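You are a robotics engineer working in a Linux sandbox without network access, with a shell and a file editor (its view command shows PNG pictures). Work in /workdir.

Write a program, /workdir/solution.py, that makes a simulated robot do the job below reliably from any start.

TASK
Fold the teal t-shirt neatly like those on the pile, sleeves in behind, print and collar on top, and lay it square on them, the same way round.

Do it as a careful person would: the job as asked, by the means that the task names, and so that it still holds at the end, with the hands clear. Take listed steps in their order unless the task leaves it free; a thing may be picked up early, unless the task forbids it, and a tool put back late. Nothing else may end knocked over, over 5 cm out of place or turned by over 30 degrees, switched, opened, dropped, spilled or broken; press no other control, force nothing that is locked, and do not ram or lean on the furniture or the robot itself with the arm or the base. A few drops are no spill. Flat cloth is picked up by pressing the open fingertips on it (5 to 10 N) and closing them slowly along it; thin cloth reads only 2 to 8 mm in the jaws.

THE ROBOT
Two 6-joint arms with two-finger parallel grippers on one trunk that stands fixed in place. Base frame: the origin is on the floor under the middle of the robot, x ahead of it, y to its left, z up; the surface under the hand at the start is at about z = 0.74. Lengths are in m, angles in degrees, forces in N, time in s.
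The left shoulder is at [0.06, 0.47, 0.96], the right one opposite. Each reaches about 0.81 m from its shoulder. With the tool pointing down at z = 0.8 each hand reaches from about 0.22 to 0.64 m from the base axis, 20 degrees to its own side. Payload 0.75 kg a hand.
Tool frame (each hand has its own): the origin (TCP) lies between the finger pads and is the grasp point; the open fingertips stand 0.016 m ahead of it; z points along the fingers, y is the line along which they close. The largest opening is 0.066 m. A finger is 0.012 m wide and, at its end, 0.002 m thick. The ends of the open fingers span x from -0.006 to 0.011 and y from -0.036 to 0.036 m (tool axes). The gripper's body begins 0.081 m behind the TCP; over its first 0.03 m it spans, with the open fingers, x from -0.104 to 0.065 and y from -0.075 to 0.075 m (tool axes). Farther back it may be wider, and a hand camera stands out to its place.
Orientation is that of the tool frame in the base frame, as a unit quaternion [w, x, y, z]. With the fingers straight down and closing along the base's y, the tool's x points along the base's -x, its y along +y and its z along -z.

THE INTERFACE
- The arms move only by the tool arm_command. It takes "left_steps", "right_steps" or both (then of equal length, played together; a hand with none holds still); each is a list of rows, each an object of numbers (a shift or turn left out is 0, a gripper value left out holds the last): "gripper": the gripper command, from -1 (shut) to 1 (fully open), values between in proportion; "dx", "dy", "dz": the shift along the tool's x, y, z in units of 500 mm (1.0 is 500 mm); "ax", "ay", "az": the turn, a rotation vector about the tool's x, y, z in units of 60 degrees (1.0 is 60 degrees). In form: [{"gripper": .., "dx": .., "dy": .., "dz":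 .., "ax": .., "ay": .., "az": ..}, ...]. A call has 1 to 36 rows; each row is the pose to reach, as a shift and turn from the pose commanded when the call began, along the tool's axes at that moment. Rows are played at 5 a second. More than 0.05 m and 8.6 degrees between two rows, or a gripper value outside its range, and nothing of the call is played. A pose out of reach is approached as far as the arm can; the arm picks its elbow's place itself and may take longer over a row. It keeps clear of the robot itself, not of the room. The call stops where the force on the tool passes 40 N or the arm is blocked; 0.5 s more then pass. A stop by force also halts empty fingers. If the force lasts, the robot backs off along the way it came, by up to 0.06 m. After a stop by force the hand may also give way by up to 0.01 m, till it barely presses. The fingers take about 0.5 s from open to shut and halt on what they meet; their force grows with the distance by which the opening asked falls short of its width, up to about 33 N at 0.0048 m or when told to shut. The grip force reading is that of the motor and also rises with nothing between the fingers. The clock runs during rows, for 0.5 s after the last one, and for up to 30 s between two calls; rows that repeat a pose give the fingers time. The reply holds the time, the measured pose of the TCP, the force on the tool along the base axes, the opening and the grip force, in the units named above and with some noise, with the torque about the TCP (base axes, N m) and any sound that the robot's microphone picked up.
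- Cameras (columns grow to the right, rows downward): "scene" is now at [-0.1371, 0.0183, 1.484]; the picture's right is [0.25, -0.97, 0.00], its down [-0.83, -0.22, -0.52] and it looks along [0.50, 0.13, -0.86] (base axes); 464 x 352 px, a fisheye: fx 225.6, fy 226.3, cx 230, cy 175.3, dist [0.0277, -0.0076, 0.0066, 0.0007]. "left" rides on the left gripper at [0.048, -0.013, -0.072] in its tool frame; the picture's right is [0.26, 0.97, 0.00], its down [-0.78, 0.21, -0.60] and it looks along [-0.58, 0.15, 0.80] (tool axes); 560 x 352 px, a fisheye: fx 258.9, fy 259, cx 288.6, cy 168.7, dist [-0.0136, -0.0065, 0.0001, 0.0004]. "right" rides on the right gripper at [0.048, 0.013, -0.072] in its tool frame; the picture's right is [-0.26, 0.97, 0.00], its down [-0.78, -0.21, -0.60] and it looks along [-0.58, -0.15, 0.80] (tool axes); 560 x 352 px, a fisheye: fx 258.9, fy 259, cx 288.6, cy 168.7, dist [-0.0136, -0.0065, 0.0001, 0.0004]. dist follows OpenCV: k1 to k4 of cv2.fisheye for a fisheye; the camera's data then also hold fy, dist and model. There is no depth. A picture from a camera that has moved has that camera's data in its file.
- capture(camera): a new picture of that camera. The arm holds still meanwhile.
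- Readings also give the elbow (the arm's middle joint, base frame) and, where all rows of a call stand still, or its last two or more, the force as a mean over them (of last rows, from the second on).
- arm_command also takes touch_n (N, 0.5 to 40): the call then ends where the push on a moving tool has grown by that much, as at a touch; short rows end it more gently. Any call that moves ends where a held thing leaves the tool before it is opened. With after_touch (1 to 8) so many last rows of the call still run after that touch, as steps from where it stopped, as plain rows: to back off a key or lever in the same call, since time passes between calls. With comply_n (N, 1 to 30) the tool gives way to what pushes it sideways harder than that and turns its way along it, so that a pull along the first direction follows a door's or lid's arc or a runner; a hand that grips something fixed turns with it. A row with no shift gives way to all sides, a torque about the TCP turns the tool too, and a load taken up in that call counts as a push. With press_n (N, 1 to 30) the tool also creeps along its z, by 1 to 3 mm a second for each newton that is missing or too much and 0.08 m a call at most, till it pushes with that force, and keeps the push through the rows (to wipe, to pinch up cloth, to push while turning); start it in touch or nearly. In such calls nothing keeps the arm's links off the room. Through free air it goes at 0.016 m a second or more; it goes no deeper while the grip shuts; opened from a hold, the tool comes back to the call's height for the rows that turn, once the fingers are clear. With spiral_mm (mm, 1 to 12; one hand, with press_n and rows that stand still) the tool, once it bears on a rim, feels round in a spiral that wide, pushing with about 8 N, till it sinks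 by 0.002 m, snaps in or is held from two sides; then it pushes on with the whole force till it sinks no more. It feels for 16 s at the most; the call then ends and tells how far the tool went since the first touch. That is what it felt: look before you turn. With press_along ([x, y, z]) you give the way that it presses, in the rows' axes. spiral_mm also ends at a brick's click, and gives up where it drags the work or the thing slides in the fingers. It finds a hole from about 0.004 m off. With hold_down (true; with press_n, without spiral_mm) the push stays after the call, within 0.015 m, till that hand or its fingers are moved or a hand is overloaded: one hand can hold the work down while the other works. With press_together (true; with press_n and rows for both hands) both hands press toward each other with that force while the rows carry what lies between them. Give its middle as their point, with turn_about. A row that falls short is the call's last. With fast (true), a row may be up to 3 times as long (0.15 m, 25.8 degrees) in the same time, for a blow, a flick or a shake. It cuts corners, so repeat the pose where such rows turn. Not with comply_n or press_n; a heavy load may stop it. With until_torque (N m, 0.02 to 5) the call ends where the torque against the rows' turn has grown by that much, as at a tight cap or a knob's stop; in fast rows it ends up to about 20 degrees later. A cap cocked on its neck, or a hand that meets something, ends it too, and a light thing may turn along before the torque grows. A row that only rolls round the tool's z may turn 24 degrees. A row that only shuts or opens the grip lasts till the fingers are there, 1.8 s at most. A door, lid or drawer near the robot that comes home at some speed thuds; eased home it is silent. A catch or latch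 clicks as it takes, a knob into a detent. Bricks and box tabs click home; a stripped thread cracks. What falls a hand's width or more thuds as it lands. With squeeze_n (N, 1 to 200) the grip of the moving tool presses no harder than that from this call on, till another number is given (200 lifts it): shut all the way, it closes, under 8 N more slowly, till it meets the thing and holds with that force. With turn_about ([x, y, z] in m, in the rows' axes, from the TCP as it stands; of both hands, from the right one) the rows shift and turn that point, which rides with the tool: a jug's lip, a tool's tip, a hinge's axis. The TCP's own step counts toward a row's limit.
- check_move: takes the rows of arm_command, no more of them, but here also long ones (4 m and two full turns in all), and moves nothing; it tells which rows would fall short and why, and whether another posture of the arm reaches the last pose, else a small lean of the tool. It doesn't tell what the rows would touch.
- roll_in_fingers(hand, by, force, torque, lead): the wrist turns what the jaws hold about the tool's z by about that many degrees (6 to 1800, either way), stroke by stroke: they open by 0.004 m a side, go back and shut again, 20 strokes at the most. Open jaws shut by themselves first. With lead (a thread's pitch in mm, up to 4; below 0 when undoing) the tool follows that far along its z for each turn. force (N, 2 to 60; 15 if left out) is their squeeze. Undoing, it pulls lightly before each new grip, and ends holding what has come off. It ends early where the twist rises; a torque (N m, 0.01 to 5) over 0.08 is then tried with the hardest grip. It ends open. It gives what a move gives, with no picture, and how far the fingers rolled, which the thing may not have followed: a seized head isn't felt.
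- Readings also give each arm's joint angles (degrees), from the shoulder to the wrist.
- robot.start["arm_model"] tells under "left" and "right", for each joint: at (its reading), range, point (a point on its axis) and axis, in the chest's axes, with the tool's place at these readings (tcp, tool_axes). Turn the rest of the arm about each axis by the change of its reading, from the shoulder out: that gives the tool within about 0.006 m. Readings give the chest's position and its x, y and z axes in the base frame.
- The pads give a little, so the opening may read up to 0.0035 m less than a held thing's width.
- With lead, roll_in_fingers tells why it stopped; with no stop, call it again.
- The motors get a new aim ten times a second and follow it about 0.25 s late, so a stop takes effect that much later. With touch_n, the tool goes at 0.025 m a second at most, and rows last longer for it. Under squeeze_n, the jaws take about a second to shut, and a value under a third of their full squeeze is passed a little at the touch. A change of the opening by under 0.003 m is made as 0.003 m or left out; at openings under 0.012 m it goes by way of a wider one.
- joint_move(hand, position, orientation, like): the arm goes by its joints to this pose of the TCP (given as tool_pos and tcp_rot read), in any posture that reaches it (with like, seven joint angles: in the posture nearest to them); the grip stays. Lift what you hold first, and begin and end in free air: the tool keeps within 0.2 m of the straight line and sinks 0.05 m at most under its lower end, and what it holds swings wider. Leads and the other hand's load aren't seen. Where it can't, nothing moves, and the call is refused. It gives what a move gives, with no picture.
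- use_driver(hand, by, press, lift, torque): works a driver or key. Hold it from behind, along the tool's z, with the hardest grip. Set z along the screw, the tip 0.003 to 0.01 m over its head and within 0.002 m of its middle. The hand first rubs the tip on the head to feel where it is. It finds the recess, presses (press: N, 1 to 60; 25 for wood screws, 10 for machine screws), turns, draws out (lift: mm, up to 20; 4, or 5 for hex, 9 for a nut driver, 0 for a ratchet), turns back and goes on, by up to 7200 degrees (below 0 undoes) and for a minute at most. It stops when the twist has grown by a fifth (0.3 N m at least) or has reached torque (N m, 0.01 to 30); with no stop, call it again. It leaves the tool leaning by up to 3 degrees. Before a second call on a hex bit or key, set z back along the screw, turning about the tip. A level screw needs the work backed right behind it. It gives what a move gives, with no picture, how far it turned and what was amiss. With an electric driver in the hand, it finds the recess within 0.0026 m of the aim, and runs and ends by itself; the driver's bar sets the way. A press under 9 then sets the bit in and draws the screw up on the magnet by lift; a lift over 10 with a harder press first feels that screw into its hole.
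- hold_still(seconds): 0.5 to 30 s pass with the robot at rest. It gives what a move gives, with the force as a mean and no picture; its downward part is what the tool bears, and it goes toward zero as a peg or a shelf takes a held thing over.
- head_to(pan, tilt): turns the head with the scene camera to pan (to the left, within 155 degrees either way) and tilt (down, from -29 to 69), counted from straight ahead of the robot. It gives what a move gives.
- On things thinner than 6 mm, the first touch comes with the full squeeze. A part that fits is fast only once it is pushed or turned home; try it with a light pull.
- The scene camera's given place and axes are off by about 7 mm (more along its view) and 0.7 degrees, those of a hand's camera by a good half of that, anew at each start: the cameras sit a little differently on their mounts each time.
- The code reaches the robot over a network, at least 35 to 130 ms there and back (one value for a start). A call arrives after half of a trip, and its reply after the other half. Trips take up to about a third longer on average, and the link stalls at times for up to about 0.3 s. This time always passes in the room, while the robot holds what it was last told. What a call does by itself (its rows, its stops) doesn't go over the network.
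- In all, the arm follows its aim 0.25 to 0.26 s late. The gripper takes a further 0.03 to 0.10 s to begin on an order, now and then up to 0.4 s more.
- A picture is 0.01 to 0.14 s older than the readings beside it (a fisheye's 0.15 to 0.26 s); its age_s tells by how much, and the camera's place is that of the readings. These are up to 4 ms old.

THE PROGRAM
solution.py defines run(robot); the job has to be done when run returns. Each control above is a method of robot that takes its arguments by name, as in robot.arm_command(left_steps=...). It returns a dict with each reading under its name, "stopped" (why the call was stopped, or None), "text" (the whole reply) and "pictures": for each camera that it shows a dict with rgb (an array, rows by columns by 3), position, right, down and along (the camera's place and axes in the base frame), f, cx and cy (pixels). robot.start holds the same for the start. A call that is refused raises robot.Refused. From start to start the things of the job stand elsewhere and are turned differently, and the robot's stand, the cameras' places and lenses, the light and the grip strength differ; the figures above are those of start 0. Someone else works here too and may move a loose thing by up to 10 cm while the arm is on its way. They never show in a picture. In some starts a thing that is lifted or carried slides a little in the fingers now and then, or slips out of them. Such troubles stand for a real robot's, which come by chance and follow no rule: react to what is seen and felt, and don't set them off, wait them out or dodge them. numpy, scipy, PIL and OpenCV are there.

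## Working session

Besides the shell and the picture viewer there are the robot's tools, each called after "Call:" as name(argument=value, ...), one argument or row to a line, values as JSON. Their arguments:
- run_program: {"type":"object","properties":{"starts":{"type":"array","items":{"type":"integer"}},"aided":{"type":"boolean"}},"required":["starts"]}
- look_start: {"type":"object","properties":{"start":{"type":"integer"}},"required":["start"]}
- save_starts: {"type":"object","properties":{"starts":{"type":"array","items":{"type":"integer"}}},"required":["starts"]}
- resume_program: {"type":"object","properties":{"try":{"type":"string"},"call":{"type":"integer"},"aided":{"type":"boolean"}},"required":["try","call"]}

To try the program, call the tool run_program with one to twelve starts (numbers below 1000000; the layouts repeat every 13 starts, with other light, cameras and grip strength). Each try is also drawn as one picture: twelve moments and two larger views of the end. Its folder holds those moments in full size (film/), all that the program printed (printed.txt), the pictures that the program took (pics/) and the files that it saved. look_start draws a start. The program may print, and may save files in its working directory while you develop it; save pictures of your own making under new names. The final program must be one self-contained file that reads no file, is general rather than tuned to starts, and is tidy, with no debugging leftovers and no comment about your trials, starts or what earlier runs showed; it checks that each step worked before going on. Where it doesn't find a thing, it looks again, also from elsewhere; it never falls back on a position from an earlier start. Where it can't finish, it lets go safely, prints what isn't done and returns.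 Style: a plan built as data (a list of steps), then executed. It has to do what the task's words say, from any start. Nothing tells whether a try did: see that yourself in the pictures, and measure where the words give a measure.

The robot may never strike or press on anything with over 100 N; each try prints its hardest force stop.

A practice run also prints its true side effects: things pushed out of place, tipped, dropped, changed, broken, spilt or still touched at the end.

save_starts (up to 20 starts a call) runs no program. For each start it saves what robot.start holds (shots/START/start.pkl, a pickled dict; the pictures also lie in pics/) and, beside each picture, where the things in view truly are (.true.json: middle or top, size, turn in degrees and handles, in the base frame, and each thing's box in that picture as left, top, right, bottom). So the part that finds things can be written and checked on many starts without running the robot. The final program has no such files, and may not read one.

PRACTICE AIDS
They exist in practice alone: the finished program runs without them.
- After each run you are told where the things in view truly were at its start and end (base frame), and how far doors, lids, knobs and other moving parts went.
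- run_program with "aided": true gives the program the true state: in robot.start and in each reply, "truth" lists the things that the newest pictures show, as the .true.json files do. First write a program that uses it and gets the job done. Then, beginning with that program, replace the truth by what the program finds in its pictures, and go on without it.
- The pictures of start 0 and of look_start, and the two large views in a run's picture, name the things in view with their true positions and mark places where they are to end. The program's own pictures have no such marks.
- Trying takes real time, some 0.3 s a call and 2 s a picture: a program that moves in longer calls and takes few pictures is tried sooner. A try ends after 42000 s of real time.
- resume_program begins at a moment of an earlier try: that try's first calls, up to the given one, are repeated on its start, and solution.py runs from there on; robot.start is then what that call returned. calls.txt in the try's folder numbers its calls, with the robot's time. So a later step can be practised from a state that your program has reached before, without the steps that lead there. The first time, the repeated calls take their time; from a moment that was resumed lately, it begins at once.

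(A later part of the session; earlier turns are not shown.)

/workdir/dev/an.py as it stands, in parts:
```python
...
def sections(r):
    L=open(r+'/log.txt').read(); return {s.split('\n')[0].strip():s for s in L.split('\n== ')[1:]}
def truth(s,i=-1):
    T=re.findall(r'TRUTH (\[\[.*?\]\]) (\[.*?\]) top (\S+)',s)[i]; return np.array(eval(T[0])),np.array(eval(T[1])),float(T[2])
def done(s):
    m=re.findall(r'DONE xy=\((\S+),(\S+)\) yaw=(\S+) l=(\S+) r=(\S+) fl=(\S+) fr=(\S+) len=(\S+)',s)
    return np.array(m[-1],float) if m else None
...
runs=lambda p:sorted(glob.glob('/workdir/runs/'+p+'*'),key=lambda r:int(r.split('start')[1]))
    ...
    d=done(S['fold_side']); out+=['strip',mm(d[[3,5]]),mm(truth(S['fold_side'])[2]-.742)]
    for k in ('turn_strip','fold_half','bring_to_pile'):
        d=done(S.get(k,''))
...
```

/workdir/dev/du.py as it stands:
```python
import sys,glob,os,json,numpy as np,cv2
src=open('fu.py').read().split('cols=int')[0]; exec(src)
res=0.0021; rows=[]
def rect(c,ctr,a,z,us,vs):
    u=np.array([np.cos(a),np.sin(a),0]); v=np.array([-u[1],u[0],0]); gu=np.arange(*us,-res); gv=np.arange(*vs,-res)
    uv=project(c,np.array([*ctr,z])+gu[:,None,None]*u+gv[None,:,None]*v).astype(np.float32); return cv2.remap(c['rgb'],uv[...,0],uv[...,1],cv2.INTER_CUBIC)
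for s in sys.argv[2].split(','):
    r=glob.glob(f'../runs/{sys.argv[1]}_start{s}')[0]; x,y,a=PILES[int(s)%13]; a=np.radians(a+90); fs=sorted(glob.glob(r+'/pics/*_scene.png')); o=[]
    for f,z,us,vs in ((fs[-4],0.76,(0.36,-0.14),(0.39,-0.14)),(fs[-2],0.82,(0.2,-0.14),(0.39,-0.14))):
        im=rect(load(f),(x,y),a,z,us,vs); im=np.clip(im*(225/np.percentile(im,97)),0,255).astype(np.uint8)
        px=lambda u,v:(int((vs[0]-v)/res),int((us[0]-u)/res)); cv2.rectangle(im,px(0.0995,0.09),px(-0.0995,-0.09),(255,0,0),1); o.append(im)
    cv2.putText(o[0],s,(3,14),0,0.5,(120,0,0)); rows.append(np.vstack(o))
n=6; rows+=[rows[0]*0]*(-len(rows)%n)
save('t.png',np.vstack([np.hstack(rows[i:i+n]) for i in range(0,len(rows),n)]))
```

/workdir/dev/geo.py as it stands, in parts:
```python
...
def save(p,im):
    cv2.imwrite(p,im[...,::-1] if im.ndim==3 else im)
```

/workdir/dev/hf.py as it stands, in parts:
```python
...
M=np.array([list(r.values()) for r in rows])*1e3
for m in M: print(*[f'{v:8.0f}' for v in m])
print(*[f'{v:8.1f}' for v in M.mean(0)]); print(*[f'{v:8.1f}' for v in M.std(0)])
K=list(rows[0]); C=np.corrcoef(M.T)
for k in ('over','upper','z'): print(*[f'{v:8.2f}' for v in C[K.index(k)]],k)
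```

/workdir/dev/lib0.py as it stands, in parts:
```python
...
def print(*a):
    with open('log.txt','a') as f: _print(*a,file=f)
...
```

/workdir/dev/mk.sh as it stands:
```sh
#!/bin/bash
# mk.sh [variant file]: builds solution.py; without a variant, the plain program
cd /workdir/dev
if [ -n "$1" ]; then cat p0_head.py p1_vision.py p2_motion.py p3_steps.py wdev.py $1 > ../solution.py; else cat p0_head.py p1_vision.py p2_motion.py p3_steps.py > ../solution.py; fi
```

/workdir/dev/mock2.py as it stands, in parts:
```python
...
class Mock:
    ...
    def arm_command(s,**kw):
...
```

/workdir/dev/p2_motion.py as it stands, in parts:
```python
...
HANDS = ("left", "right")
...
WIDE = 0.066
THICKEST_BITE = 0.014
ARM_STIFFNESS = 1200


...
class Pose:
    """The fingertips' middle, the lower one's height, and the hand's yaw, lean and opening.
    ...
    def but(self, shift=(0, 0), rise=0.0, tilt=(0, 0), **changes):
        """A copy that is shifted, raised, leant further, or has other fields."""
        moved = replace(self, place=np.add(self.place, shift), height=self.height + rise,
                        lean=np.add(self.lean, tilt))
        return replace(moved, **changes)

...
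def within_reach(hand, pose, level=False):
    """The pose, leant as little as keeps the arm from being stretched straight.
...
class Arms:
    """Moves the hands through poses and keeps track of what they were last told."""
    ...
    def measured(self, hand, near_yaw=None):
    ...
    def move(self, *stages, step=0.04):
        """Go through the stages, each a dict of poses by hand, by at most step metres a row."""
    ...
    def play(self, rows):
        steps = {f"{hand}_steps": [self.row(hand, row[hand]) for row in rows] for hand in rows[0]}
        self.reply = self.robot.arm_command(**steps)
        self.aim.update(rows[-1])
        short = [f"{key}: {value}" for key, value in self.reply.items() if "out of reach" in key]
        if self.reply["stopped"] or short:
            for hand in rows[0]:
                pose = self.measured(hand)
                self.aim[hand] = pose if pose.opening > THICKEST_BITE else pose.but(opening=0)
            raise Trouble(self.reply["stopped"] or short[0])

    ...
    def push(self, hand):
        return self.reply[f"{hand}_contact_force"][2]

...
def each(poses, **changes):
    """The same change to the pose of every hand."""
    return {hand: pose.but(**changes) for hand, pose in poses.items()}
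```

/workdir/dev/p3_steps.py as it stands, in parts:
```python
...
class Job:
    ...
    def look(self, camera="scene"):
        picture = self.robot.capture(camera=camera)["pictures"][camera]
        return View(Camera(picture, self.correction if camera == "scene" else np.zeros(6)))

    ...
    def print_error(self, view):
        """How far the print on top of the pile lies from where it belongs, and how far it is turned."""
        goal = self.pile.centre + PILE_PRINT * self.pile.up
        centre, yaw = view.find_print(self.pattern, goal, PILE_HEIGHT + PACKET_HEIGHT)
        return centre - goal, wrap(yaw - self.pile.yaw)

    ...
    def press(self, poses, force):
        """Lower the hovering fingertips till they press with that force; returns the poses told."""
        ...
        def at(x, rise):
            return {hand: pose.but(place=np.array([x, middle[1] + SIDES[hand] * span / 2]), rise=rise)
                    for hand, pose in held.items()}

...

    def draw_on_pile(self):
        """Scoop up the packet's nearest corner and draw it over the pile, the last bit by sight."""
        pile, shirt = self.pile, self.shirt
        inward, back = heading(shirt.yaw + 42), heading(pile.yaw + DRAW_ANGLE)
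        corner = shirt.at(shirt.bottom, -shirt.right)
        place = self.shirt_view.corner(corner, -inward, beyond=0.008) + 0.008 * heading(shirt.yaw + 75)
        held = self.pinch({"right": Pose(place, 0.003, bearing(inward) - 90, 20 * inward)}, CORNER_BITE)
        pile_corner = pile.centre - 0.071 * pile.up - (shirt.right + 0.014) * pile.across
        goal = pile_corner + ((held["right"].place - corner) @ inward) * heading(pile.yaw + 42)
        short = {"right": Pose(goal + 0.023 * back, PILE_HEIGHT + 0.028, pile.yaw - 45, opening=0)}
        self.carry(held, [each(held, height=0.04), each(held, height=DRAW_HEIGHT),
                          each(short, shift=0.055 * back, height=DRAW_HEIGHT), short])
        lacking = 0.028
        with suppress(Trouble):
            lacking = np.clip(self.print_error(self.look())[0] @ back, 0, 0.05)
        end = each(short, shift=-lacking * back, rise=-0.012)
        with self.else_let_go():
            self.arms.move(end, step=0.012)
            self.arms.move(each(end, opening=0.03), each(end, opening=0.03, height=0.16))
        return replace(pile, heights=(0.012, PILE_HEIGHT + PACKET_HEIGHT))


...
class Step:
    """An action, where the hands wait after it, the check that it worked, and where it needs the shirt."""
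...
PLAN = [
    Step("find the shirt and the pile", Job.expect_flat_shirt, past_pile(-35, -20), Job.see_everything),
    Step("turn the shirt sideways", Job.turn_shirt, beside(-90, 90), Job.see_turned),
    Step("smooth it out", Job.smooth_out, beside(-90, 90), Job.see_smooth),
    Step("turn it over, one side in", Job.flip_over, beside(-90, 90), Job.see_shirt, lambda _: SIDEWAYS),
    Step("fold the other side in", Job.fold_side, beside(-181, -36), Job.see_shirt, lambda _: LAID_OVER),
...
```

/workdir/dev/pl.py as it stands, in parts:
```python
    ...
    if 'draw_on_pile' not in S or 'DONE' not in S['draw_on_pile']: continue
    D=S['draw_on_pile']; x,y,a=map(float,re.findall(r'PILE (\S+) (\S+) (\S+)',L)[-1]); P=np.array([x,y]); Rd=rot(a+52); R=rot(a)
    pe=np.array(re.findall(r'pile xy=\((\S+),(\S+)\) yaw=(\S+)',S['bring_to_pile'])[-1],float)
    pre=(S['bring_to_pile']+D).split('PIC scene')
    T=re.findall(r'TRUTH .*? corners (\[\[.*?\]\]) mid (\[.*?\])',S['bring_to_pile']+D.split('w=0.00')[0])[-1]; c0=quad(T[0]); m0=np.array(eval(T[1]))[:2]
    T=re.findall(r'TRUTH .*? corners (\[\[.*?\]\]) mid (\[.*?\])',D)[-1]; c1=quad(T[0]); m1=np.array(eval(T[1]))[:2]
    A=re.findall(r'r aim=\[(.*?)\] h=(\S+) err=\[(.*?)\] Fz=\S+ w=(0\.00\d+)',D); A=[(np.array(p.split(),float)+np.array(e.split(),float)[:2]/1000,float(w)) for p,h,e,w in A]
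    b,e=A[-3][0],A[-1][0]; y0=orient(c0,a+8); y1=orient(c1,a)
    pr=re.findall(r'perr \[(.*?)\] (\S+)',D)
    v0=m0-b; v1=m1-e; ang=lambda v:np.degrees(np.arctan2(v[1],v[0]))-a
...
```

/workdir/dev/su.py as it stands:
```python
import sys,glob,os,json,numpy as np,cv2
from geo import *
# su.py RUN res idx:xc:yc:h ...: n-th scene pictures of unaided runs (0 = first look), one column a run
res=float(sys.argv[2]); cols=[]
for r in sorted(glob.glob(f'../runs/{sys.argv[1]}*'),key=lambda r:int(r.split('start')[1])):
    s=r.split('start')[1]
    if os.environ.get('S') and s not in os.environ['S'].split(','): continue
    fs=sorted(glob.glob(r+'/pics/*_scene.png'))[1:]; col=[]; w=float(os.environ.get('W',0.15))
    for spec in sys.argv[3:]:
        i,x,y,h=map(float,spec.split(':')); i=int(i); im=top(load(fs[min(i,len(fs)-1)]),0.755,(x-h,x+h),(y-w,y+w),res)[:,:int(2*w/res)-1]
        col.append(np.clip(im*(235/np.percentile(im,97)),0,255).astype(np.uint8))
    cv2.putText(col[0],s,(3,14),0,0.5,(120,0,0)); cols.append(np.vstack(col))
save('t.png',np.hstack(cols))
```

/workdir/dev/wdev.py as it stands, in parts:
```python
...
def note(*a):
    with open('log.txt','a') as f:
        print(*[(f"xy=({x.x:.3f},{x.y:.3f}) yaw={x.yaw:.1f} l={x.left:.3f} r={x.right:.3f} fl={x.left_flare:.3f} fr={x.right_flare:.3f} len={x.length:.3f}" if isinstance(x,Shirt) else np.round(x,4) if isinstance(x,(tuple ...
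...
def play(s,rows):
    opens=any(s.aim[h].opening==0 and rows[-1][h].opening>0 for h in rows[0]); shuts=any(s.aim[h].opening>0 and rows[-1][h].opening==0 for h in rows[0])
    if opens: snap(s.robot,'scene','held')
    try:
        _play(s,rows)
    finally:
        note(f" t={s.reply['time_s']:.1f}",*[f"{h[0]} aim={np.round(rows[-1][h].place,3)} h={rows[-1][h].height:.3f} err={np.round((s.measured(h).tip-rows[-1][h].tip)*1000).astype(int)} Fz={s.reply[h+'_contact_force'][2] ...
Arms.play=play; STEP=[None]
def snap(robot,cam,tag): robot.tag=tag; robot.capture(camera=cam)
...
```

Call:
resume_program(
  try="027_start353",
  call=18,
)

```text
start 353: the program ran to its end; ended at 47 s after 11 calls; force stops 0; side effects: sample tee is still touched; picture: runs/030_start353/film.png
truly, at the start (base frame, m): teal t-shirt middle [0.423, 0.016, 0.742], its own corners (two of the hem, then the upper outer ends) [[0.241, 0.195, 0.742], [0.198, -0.103, 0.742], [0.49, -0.226, 0.743], [0.556, 0.23, 0.743]], the middle of its top edge [0.601, -0.01, 0.742], 100% lying open; folded teal t-shirt middle [0.357, -0.362, 0.791], turned -79.0 degrees; folded teal t-shirt middle [0.357, -0.353, 0.77], turned -77.0 degrees; folded teal t-shirt middle [0.353, -0.361, 0.75], turned -80.0 degrees
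truly, at the end (base frame, m): teal t-shirt middle [0.411, 0.026, 0.798], its own corners (two of the hem, then the upper outer ends) [[0.358, -0.179, 0.847], [0.513, -0.174, 0.752], [0.585, 0.136, 0.743], [0.327, 0.115, 0.761]], the middle of its top edge [0.383, 0.204, 0.798], 58% lying open; folded teal t-shirt middle [0.357, -0.362, 0.791], turned -79.0 degrees; folded teal t-shirt middle [0.357, -0.353, 0.77], turned -77.0 degrees; folded teal t-shirt middle [0.353, -0.361, 0.75], turned -80.0 degrees
start 33.9 (0.0034, 21.8, 11.2) (0.0034, 4.6, 10.9)
time_s: 33.9
left_tool_pos: [0.3657, 0.154, 0.7619]
left_tcp_rot: [0.163, 0.666, 0.713, -0.142]
left_contact_force: [-1.6, 1.5, 11.2]
left_mean force: [-1.61, 1.74, 10.46]
left_torque: [0.11, 0.0, -0.01]
left_width: 0.0034
left_grasp_force: 21.8
left_joint angles: [38.0, 30.6, 0.0, 114.2, 47.1, 24.6, -89.6]
left_elbow: [0.221, 0.345, 1.1881]
right_tool_pos: [0.3804, -0.1464, 0.7614]
right_tcp_rot: [-0.154, 0.712, -0.667, -0.155]
right_contact_force: [-3.6, -2.5, 10.9]
right_mean force: [-3.46, -3.13, 9.98]
right_torque: [-0.08, -0.12, 0.02]
right_width: 0.0034
right_grasp_force: 4.6
right_joint angles: [36.4, 33.6, 0.0, 108.1, 43.5, 30.9, -93.8]
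right_elbow: [0.2331, -0.3419, 1.1771]
left joints allow a turn about the tool's z of: [80.0, -260.0]
right joints allow a turn about the tool's z of: [270.0, -80.0]
chest position: [-0.0002, -0.0, 0.96]
chest axes: [[1.0, 0.0, 0.0003], [0.0, 1.0
open 34.9 (0.0034, 22.2, 11.4) (0.0365, 0.1, -6.0)
empty shut 35.8 (0.0034, 22.5, 11.5) (0.0, 15.4, -6.1)
still 36.6 (0.0034, 22.1, 10.7) (0.0, 14.9, -6.7)
open 38.2 (0.0034, 21.6, 11.0) (0.036, 0.1, 3.7)
press 39.3 (0.0034, 21.5, 10.3) (0.0362, 0.6, 15.2)
shut 44.9 (0.0034, 22.3, 11.1) (0.0042, 3.6, 11.5)
lift 45.9 (0.0032, 22.5, -6.7) (0.0038, 3.4, -7.3)
lift 47.1 (0.0032, 22.1, -5.5) (0.0038, 3.5, -5.6)
```

```bash
cd /workdir/dev; cat p0_head.py p1_vision.py p2_motion.py p3_steps.py > ../solution.py; cat >> ../solution.py <<'E'

def run(robot):
    def show(r,tag): print(tag,round(r['time_s'],1),*[(r[h+'_width'],r[h+'_grasp_force'],r[h+'_contact_force'][2]) for h in HANDS],r['text'].split('\n')[0][:200] if not r['text'].startswith('time') else '',[k for k in r if k not in robot.start and 'mean' not in k])
    arms=Arms(robot)
    arms.aim={h:arms.measured(h,y) for h,y in zip(HANDS,(-90,90))}
    held={h:p.but(opening=0) for h,p in arms.aim.items()}
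    arms.aim=each(held,rise=-0.011)
    R={'right':held['right']}
    def go(tag,*st,**k): arms.move(*st,**k); show(arms.reply,tag)
    def raw(tag,rows,**k): show(robot.arm_command(right_steps=rows,**k),tag)
    def again(dx):
        arms.move(each(R,opening=0.036,rise=0.004),each(R,opening=0.036,rise=0.04))
        R['right']=R['right'].but((dx,0))
        arms.move(each(R,opening=0.036,rise=0.018)); go('press',each(R,opening=0.036,rise=-0.012),step=0.015)
    raw('only shut again',[dict(gripper=-1)])
    raw('shut squeeze 30',[dict(gripper=-1)],squeeze_n=30)
    raw('shut squeeze 200',[dict(gripper=-1)],squeeze_n=200)
    again(0.04)
    go('3 rows moving',each(R,rise=-0.009),step=0.0011)
    again(0.04)
    go('1 row moving',each(R,rise=-0.010))
    again(0.04)
    go('2 rows still',each(R,rise=-0.012,opening=0.016),each(R,rise=-0.012))
    again(0.04)
    go('1 row still',each(R,rise=-0.012))
E
```

```text
(no output)
```

Call:
resume_program(
  try="027_start353",
  call=18,
)

```text
start 353: the program ran to its end; ended at 69 s after 19 calls; force stops 0; side effects: sample tee is still touched; picture: runs/031_start353/film.png
truly, at the start (base frame, m): teal t-shirt middle [0.423, 0.016, 0.742], its own corners (two of the hem, then the upper outer ends) [[0.241, 0.195, 0.742], [0.198, -0.103, 0.742], [0.49, -0.226, 0.743], [0.556, 0.23, 0.743]], the middle of its top edge [0.601, -0.01, 0.742], 100% lying open; folded teal t-shirt middle [0.357, -0.362, 0.791], turned -79.0 degrees; folded teal t-shirt middle [0.357, -0.353, 0.77], turned -77.0 degrees; folded teal t-shirt middle [0.353, -0.361, 0.75], turned -80.0 degrees
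truly, at the end (base frame, m): teal t-shirt middle [0.458, 0.032, 0.743], its own corners (two of the hem, then the upper outer ends) [[0.347, -0.185, 0.742], [0.601, -0.157, 0.753], [0.667, 0.153, 0.742], [0.241, 0.12, 0.745]], the middle of its top edge [0.433, 0.208, 0.742], 96% lying open; folded teal t-shirt middle [0.357, -0.353, 0.77], turned -77.0 degrees; folded teal t-shirt middle [0.357, -0.362, 0.791], turned -79.0 degrees; folded teal t-shirt middle [0.353, -0.361, 0.75], turned -80.0 degrees
only shut again 34.6 (0.0034, 22.5, 11.2) (0.0034, 5.2, 9.6)  []
shut squeeze 30 35.4 (0.0034, 22.5, 11.2) (0.0034, 5.4, 9.6)  []
shut squeeze 200 36.2 (0.0034, 21.7, 10.7) (0.0034, 4.5, 9.6)  []
press 39.8 (0.0034, 21.9, 10.0) (0.0357, 0.1, 10.3)  []
3 rows moving 46.6 (0.0034, 21.4, 11.1) (0.005, 4.8, 5.7)  []
press 49.7 (0.0034, 21.7, 9.6) (0.0362, 1.0, 13.6)  []
1 row moving 50.9 (0.0034, 22.8, 9.9) (0.0022, 15.3, 8.9)  []
press 54.6 (0.0034, 21.5, 10.3) (0.0358, 0.8, 9.9)  []
2 rows still 60.8 (0.0034, 22.2, 10.4) (0.0061, 4.2, 10.6)  []
press 63.8 (0.0032, 21.9, 10.4) (0.0363, 0.9, 11.7)  []
1 row still 69.4 (0.0034, 22.7, 10.0) (0.0038, 4.6, 11.0)  []
```

```bash
cd /workdir/dev; cat p0_head.py p1_vision.py p2_motion.py p3_steps.py > ../solution.py; cat >> ../solution.py <<'E'

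def run(robot):
    def show(r,tag): print(tag,round(r['time_s'],1),(r['right_width'],r['right_grasp_force'],r['right_contact_force'][2]),r['stopped'] or '')
    arms=Arms(robot)
    arms.aim={h:arms.measured(h,y) for h,y in zip(HANDS,(-90,90))}
    held={h:p.but(opening=0) for h,p in arms.aim.items()}
    arms.aim=each(held,rise=-0.011)
    R={'right':held['right']}
    def go(tag,*st,**k): arms.move(*st,**k); show(arms.reply,tag)
    def raw(tag,rows,**k):
        arms.reply=robot.arm_command(right_steps=rows,**k); show(arms.reply,tag); arms.aim['right']=arms.aim['right'].but(opening=0)
    def again(dx):
        arms.move(each(R,opening=0.036,rise=0.004),each(R,opening=0.036,rise=0.04))
        R['right']=R['right'].but((dx,0))
        arms.move(each(R,opening=0.036,rise=0.018)); go('  press',each(R,opening=0.036,rise=-0.012),step=0.015)
    again(0.0)
    go('ease 6mm in 3 rows',each(R,rise=-0.006),step=0.0021)
    again(0.04)
    go('to 0.013',each(R,rise=-0.012,opening=0.013))
    go(' unload',each(R,rise=-0.003,opening=0.013))
    go(' shut',each(R,rise=-0.003))
    again(0.04)
    go('shut',each(R,rise=-0.012))
    go(' unload',each(R,rise=-0.003))
    go(' open 0.009',each(R,rise=-0.003,opening=0.009))
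    go(' shut',each(R,rise=-0.003))
    again(0.04)
    raw('squeeze 25',[dict(gripper=-1)],squeeze_n=25)
    again(0.04)
    raw('squeeze 12',[dict(gripper=-1)],squeeze_n=12)
E
```

```text
(no output)
```

Call:
resume_program(
  try="027_start353",
  call=18,
)

```text
start 353: the program ran to its end; ended at 77 s after 25 calls; force stops 0; side effects: sample tee is still touched; picture: runs/032_start353/film.png
truly, at the start (base frame, m): teal t-shirt middle [0.423, 0.016, 0.742], its own corners (two of the hem, then the upper outer ends) [[0.241, 0.195, 0.742], [0.198, -0.103, 0.742], [0.49, -0.226, 0.743], [0.556, 0.23, 0.743]], the middle of its top edge [0.601, -0.01, 0.742], 100% lying open; folded teal t-shirt middle [0.357, -0.362, 0.791], turned -79.0 degrees; folded teal t-shirt middle [0.357, -0.353, 0.77], turned -77.0 degrees; folded teal t-shirt middle [0.353, -0.361, 0.75], turned -80.0 degrees
truly, at the end (base frame, m): teal t-shirt middle [0.455, 0.031, 0.744], its own corners (two of the hem, then the upper outer ends) [[0.342, -0.185, 0.742], [0.591, -0.158, 0.752], [0.667, 0.146, 0.742], [0.241, 0.121, 0.746]], the middle of its top edge [0.434, 0.208, 0.742], 94% lying open; folded teal t-shirt middle [0.357, -0.353, 0.77], turned -77.0 degrees; folded teal t-shirt middle [0.357, -0.362, 0.791], turned -79.0 degrees; folded teal t-shirt middle [0.353, -0.361, 0.75], turned -80.0 degrees
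  press 37.4 (0.0355, 0.1, 11.5) 
ease 6mm in 3 rows 38.5 (0.0038, 4.0, 3.3) 
  press 41.6 (0.0362, 0.5, 13.9) 
to 0.013 42.8 (0.013, 1.6, 12.1) 
 unload 43.6 (0.0125, 0.6, 0.0) 
 shut 49.1 (0.0045, 3.5, 0.7) 
  press 52.9 (0.036, 0.5, 11.6) 
shut 58.5 (0.0069, 3.1, 10.4) 
 unload 59.3 (0.0067, 2.9, 1.4) 
 open 0.009 60.6 (0.0086, 0.1, 2.4) 
 shut 61.6 (0.0034, 13.9, 2.6) 
  press 65.5 (0.0355, 0.0, 8.9) 
squeeze 25 71.0 (0.0078, 2.4, 9.4) 
  press 74.7 (0.0362, 0.4, 13.0) 
squeeze 12 76.9 (0.0038, 13.5, 10.2)
```

```bash
cd /workdir/dev; ./mk.sh; python3 du.py 027 357,351,356,361,354,363; python3 - <<'E'
from PIL import Image
a=Image.open('t.png'); a.resize((int(a.width*1.15),int(a.height*1.15)),Image.BICUBIC).save('t.png')
E
cp t.png t2.png; S=357,351,356,361,354,363 W=0.13 python3 su.py 027 0.0009 9:0.44:0.0:0.22 11:0.57:0.0:0.13; python3 - <<'E'
from PIL import Image
a=Image.open('t.png'); b=Image.open('t2.png'); c=Image.new('RGB',(max(a.width,b.width),a.height+b.height)); c.paste(a,(0,0)); c.paste(b,(0,a.height)); c.save('t.png'); print(c.size)
E
```

```text
(1745, 1239)
```

View /workdir/dev/t.png

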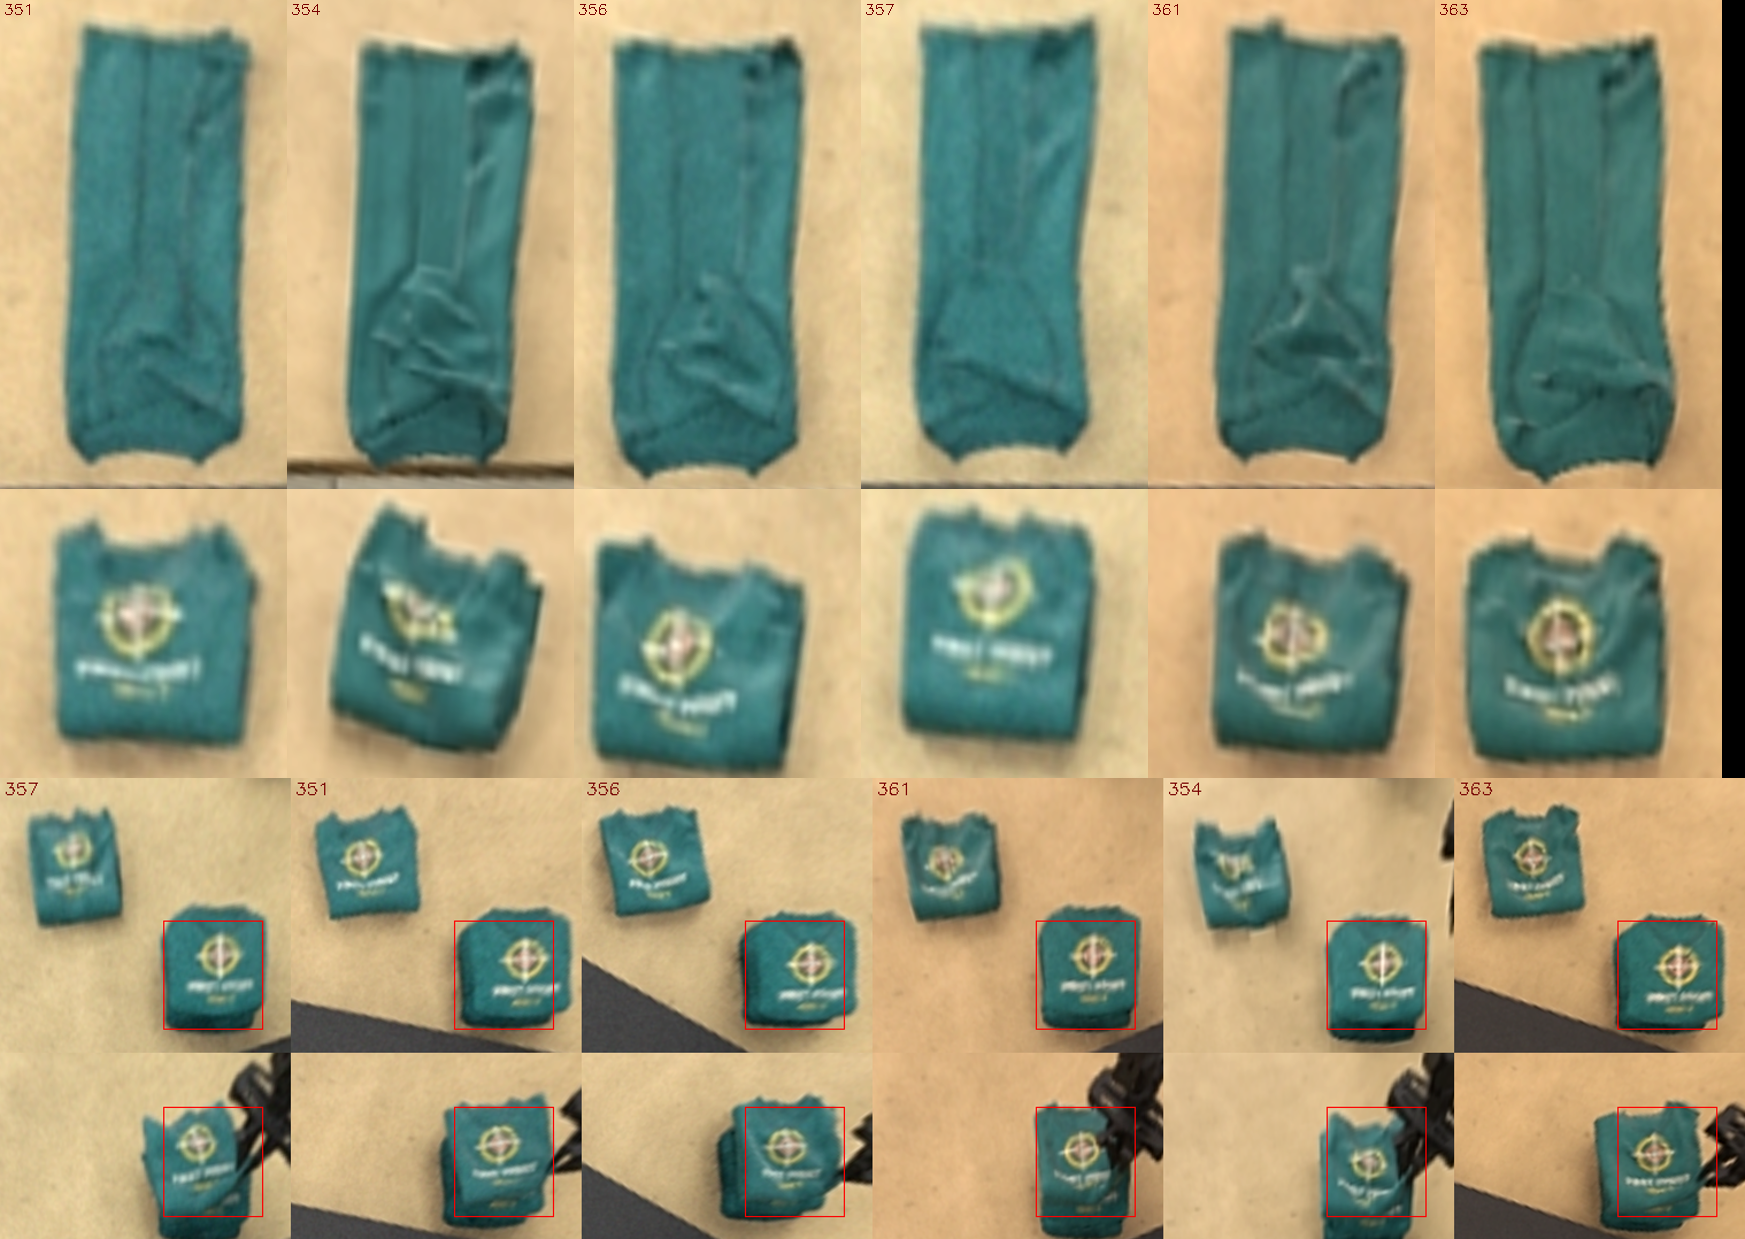

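```bash
cd /workdir/dev; cat > pl2.py <<'E'
import re,sys,numpy as np
from an import *
hd=lambda a:np.array([np.cos(np.radians(a)),np.sin(np.radians(a))])
rot=lambda a:np.array([hd(a),hd(a+90)])
rows=[]
for r in [r for p in sys.argv[1:] for r in runs(p)]:
    S=sections(r); L=open(r+'/log.txt').read()
    if 'draw_on_pile' not in S or 'DONE' not in S['draw_on_pile']: continue
    D=S['draw_on_pile']; x,y,a=map(float,re.findall(r'PILE (\S+) (\S+) (\S+)',L)[-1]); P=np.array([x,y]); Rd=rot(a+52); R=rot(a)
    T=re.findall(r'TRUTH .*? corners (\[\[.*?\]\]) mid (\[.*?\])',D)[-1]; q=(np.array(eval(T[0]))[:,:2]-P)@R.T; n=R@(truth(D)[1][:2]-P)
    bl,br,tl,tr=[q[np.argmax(q@d)] for d in ([-1,1],[-1,-1],[1,1],[1,-1])]
    box=np.array([((bl[0]+br[0])/2-0.003+n[0]+0.010)/2,q[:,1].mean()])
    A=re.findall(r'r aim=\[(.*?)\] h=(\S+) err=\[(.*?)\] Fz=\S+ w=(0\.00\d+)',D); A=[np.array(p.split(),float) for p,h,e,w in A]; lack=np.linalg.norm(A[-1]-A[-2])
    pr=re.findall(r'perr \[(.*?)\] (\S+)',D); d=done(S['bring_to_pile'])
    rows.append(dict(n=int(r.split('start')[1])/1e3,bottom=(bl[0]+br[0])/2,neck=n[0],left=(bl[1]+tl[1])/2,right=(br[1]+tr[1])/2,box_u=box[0],box_v=box[1],box_al=(Rd@box)[0],box_lat=(Rd@box)[1],lack=lack,ff_al=(Rd@box)[0]+lack,p_end=(Rd@np.array(pr[-1][0].split(),float))[0],estlen=d[7],estw=2*d[3]))
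print(*[k.rjust(8) for k in rows[0]]); M=np.array([list(r.values()) for r in rows])*1e3
for m in M: print(*[f'{v:8.0f}' for v in m])
print(*[f'{v:8.1f}' for v in M.mean(0)]); print(*[f'{v:8.1f}' for v in M.std(0)])
K=list(rows[0]); C=np.corrcoef(M.T)
for k in ('box_al','ff_al','box_lat'): print(*[f'{v:8.2f}' for v in C[K.index(k)]],k)
print(np.polyfit(M[:,K.index('lack')],M[:,K.index('ff_al')],1))
E
python3 pl2.py 020 025 026
```

```text
       n   bottom     neck     left    right    box_u    box_v   box_al  box_lat     lack    ff_al    p_end   estlen     estw
     143      -92       89       90      -81        2        5        5        0       29       34        3      174      168
     144      -90       86       82      -87        1       -2       -1       -2       26       24        2      156      176
     145      -81       91       88      -76        8        6        9       -4       19       29        5      163      164
     146      -90       82       95      -73       -1       11        5       10       21       26        6      165      172
     147      -86       91       89      -79        6        5        8        0       24       32        4      166      176
     148      -83       90       79      -91        7       -6       -5       -8       37       32       -1      168      166
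     149      -98       86       78      -79       -2       -0       -2        1       33       31        1      178      164
     150      -90       75       94      -67       -4       14       11        8       21       33        3      167      160
     151      -87       90       72      -90        5       -9       -7       -8       36       29        2      172      158
     154      -92       88       86      -83        2        2        2       -0       36       39        7      158      158
     155      -90       87       88      -77        2        5        6       -0       28       33        4      173      166
     325      -89       93       79      -87        6       -4       -1       -7       29       28        3      179      164
     326      -89       90       92      -76        4        8        8        1       24       32        4      171      164
     327      -88       91       81      -71        5        5        7       -2       17       24        4      176      154
     328      -77       99       87      -84       15        2       13       -6       23       37        6      161      180
     329      -92       78       82      -79       -3        1       -2        3       26       25        1      178      156
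     330      -77       95      103      -63       12       20       21       -9       19       41        4      174      168
     331      -78       96       99      -60       12       19       21       10       36       57       -2      187      164
     332      -83       89       78      -88        7       -5       -2       -8       28       25        4      161      162
     334      -75      106       67      -89       19      -11        2      -22       19       20        4      171      158
     335      -79       94       90      -63       11       13       16        7        7       23        5      174      162
     336      -85       95       72      -75        9       -2        4       -8       27       31        8      166      154
     337      -89       94       78      -85        6       -3       -1       -7       26       25        3      175      168
     338      -86       90       94      -78        6        8        9       -2       21       30        6      173      174
     339      -99       77      101      -65       -7       18       11       16       22       33        5      168      174
     340      -76       99       89      -88       15        1        7      -13       21       29        6      177      170
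     341      -79       90       88      -78        9        5       10       -0       17       27        4      183      170
     342      -70       81       90      -80        9        5       10       -2       26       36       -3      168      170
     343      -74      103       98      -80       18        9       12      -16       14       26        5      177      172
     344      -79      100       83      -90       14       -3       10      -10       29       39        2      171      170
     345      -72       98       67      -95       16      -14       -8      -20       28       20        4      176      166
     346      -80       96       75      -82       11       -4        0      -12       28       29        2      174      160
     348      -74       97       92      -73       15       10       18        2        0       18       -1      166      172
     349      -65       90       97      -77       16       10       18       -6        6       24        4      155      178
     350      -87       83      100      -82        1        9        9        2       30       39        1      170      172
   277.9    -83.4     90.7     86.4    -79.2      7.2      3.6      6.4     -3.3     23.9     30.3      3.3    170.6    166.6
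    88.0      7.8      6.9      9.4      8.4      6.6      8.1      7.5      8.1      8.2      7.2      2.4      7.2      6.7
    0.33     0.38     0.09     0.80     0.73     0.27     0.84     1.00     0.35    -0.58     0.38     0.03     0.00     0.39 box_al
   -0.08    -0.11    -0.12     0.43     0.32    -0.13     0.41     0.38     0.33     0.54     1.00    -0.21     0.18     0.07 ff_al
   -0.26    -0.54    -0.73     0.57     0.69    -0.70     0.69     0.35     1.00    -0.03     0.33    -0.12    -0.02     0.10 box_lat
[ 0.47573122 18.94553652]
```

```bash
cd /workdir/dev; cat > pl3.py <<'E'
import sys,io,contextlib
with contextlib.redirect_stdout(io.StringIO()): exec(open('pl.py').read())
F=[]
for row in rows:
    r=[r for p in sys.argv[1:] for r in runs(p) if r.endswith('start%d'%row['n'])][0]; S=sections(r); L=open(r+'/log.txt').read()
    d=done(S['bring_to_pile']); st=done(S['turn_strip']); h=done(S['fold_half']); a=float(re.findall(r'PILE \S+ \S+ (\S+)',L)[-1])
    co=np.array(re.findall(r'corner \[(.*?)\] \[(.*?)\]',S['draw_on_pile'])[-1][1].split(),float); co=rot(d[2]+42)@co*1e3
    off=np.array(re.findall(r'OFF (\S+) (\S+)',L)[0],float)*1e3 if 'OFF' in L else np.zeros(2)
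    F.append(dict(stw=st[3]*2e3,stfl=st[5]*1e3,w=d[3]*2e3,ln=d[7]*1e3,hw=h[3]*2e3,hl=h[7]*1e3,hyaw=h[2],yaw=d[2]-a,co_in=co[0],co_lat=co[1],off_in=off[0],off_lat=off[1],pile=a,ang=row['ang0']-row['yaw0'],len0=row['len0'],y0=row['yaw0'],m0=row['m0_lat']))
X=np.array([list(f.values()) for f in F]); print(' '*8,*[k.rjust(7) for k in F[0]]); print('mean    ',*[f'{v:7.1f}' for v in X.mean(0)]); print('sd      ',*[f'{v:7.1f}' for v in X.std(0)])
for k in ('yaw1','p_yaw','lat','ang1'):
    y=np.array([r[k] for r in rows]); print(k.ljust(8),*[f'{np.corrcoef(x,y)[0,1]:7.2f}' for x in X.T])
E
python3 pl3.py 020 025 026
```

```text
             stw    stfl       w      ln      hw      hl    hyaw     yaw   co_in  co_lat  off_in off_lat    pile     ang    len0      y0      m0
mean       156.1   -12.8   166.6   170.6   173.0   167.5    -4.5     9.1    11.6    -7.4     0.0     0.0     3.3    55.6    82.0     6.8     0.3
sd           5.7    16.4     6.7     7.2     8.0     5.7     5.7     2.7     4.8     5.1     5.3     2.9    17.0     4.2     9.3     2.9     8.7
yaw1        0.23   -0.21    0.01    0.22    0.07    0.19    0.14    0.46   -0.25    0.16   -0.24    0.29   -0.07   -0.57    0.53    0.48    0.37
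p_yaw       0.16   -0.10   -0.02   -0.03    0.04    0.16    0.01    0.33   -0.12    0.36   -0.43    0.09   -0.14   -0.50    0.31    0.22    0.32
lat         0.25   -0.15    0.09   -0.12    0.20   -0.10   -0.09    0.17    0.03   -0.04   -0.16   -0.27   -0.09   -0.07    0.25    0.20    0.41
ang1        0.25   -0.10    0.28   -0.01    0.30    0.02   -0.02    0.08   -0.08   -0.05   -0.06   -0.23    0.04    0.12    0.27    0.17    0.25
```

```bash
cd /workdir/dev; python3 - <<'E'
s=open('p3_steps.py').read()
def rep(a,b):
    global s
    assert s.count(a)==1,a
    s=s.replace(a,b)
rep("pile.centre - 0.071 * pile.up","pile.centre - 0.075 * pile.up")
rep("""        lacking = 0.028
        with suppress(Trouble):
            lacking = np.clip(self.print_error(self.look())[0] @ back, 0, 0.05)
""","""        lacking = 0.026
        with suppress(Trouble):
            lacking = (lacking + 0.002 + np.clip(self.print_error(self.look())[0] @ back, -0.01, 0.06)) / 2
""")
open('p3_steps.py','w').write(s)
s=open('p2_motion.py').read()
rep("self.robot.arm_command(**steps)","self.robot.arm_command(**steps, squeeze_n=SQUEEZE)")
rep("THICKEST_BITE = 0.014\n","THICKEST_BITE = 0.014\nSQUEEZE = 12\n")
open('p2_motion.py','w').write(s)
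s=open('wdev.py').read()
rep(""" w={s.reply[h+'_width']}" for""",""" w={s.reply[h+'_width']} g={s.reply[h+'_grasp_force']}" for""")
open('wdev.py','w').write(s)
E
sed -i 's/w=(0\\.00\\d+) r aim/w=(0\\.00\\d+)(?: g=\\S+)? r aim/' hf.py
cat > v33.py <<'E'
K=[0]
def variant(k):
    k=min(k,8) if k<10 else k-1
    K[0]=k; globals().update(SQUEEZE=(12,12,18)[k%3])
def trial(job):
    s=job.shirt; arms=job.arms; job.watchful=False
    for i,v in enumerate((0.105,0.055,0.005,-0.045,-0.095)):
        o=(0.026,0.030,0.036,0.044)[(i+K[0])%4]
        p={'right':within_reach('right',Pose(s.at(0.035,v),0,s.yaw,24*s.up,o),level=True)}
        arms.move(each(p,rise=0.04),each(p,rise=0.018)); pr=job.press(p,6.5); t0=arms.reply['time_s']; fz=arms.push('right')
        arms.move(each(pr,opening=0),step=0.004); a=arms.reply; dt=a['time_s']-t0
        arms.move(each(p,opening=0,rise=0.035),step=0.03); b=arms.reply
        arms.move(each(p,opening=0,rise=0.07),step=0.03); c=arms.reply
        note('BITE',SQUEEZE,o,fz,round(dt,1),*[x[k] for x in (a,b,c) for k in ('right_width','right_grasp_force')])
        snap(job.robot,'right','bite')
        arms.move(each(p,opening=0,rise=0.004),each(p,opening=0.05,rise=0.004),each(p,opening=0.05,rise=0.04),step=0.03)
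    return s
PLAN[3:]=[Step('trial',trial,{'right':Pose(np.array([0.5,-0.2]),0.15,90)},lambda j,e:None)]
E
grep -n "def arm_command" -A3 mock2.py mock.py | head; ./mk.sh v33.py; python3 mock2.py 0 4 11 | sort -u | cut -c1-170 | grep -v ' 6[89]\., ' | head
```

```text
mock2.py:15:    def arm_command(s,**kw):
mock2.py-16-        s.n+=1; s.t+=0.6+0.2*max(len(v) for k,v in kw.items() if k.endswith('steps'))
mock2.py-17-        for h in ('left','right'):
mock2.py-18-            if h+'_steps' not in kw: continue
--
mock.py:12:    def arm_command(s,**kw):
mock.py-13-        s.n+=1; s.t+=0.6+0.2*max(len(v) for k,v in kw.items() if k.endswith('steps'))
mock.py-14-        for h in ('left','right'):
mock.py-15-            if h+'_steps' not in kw: continue
0 time 61; 4 time 59; 11 time 60; 
```

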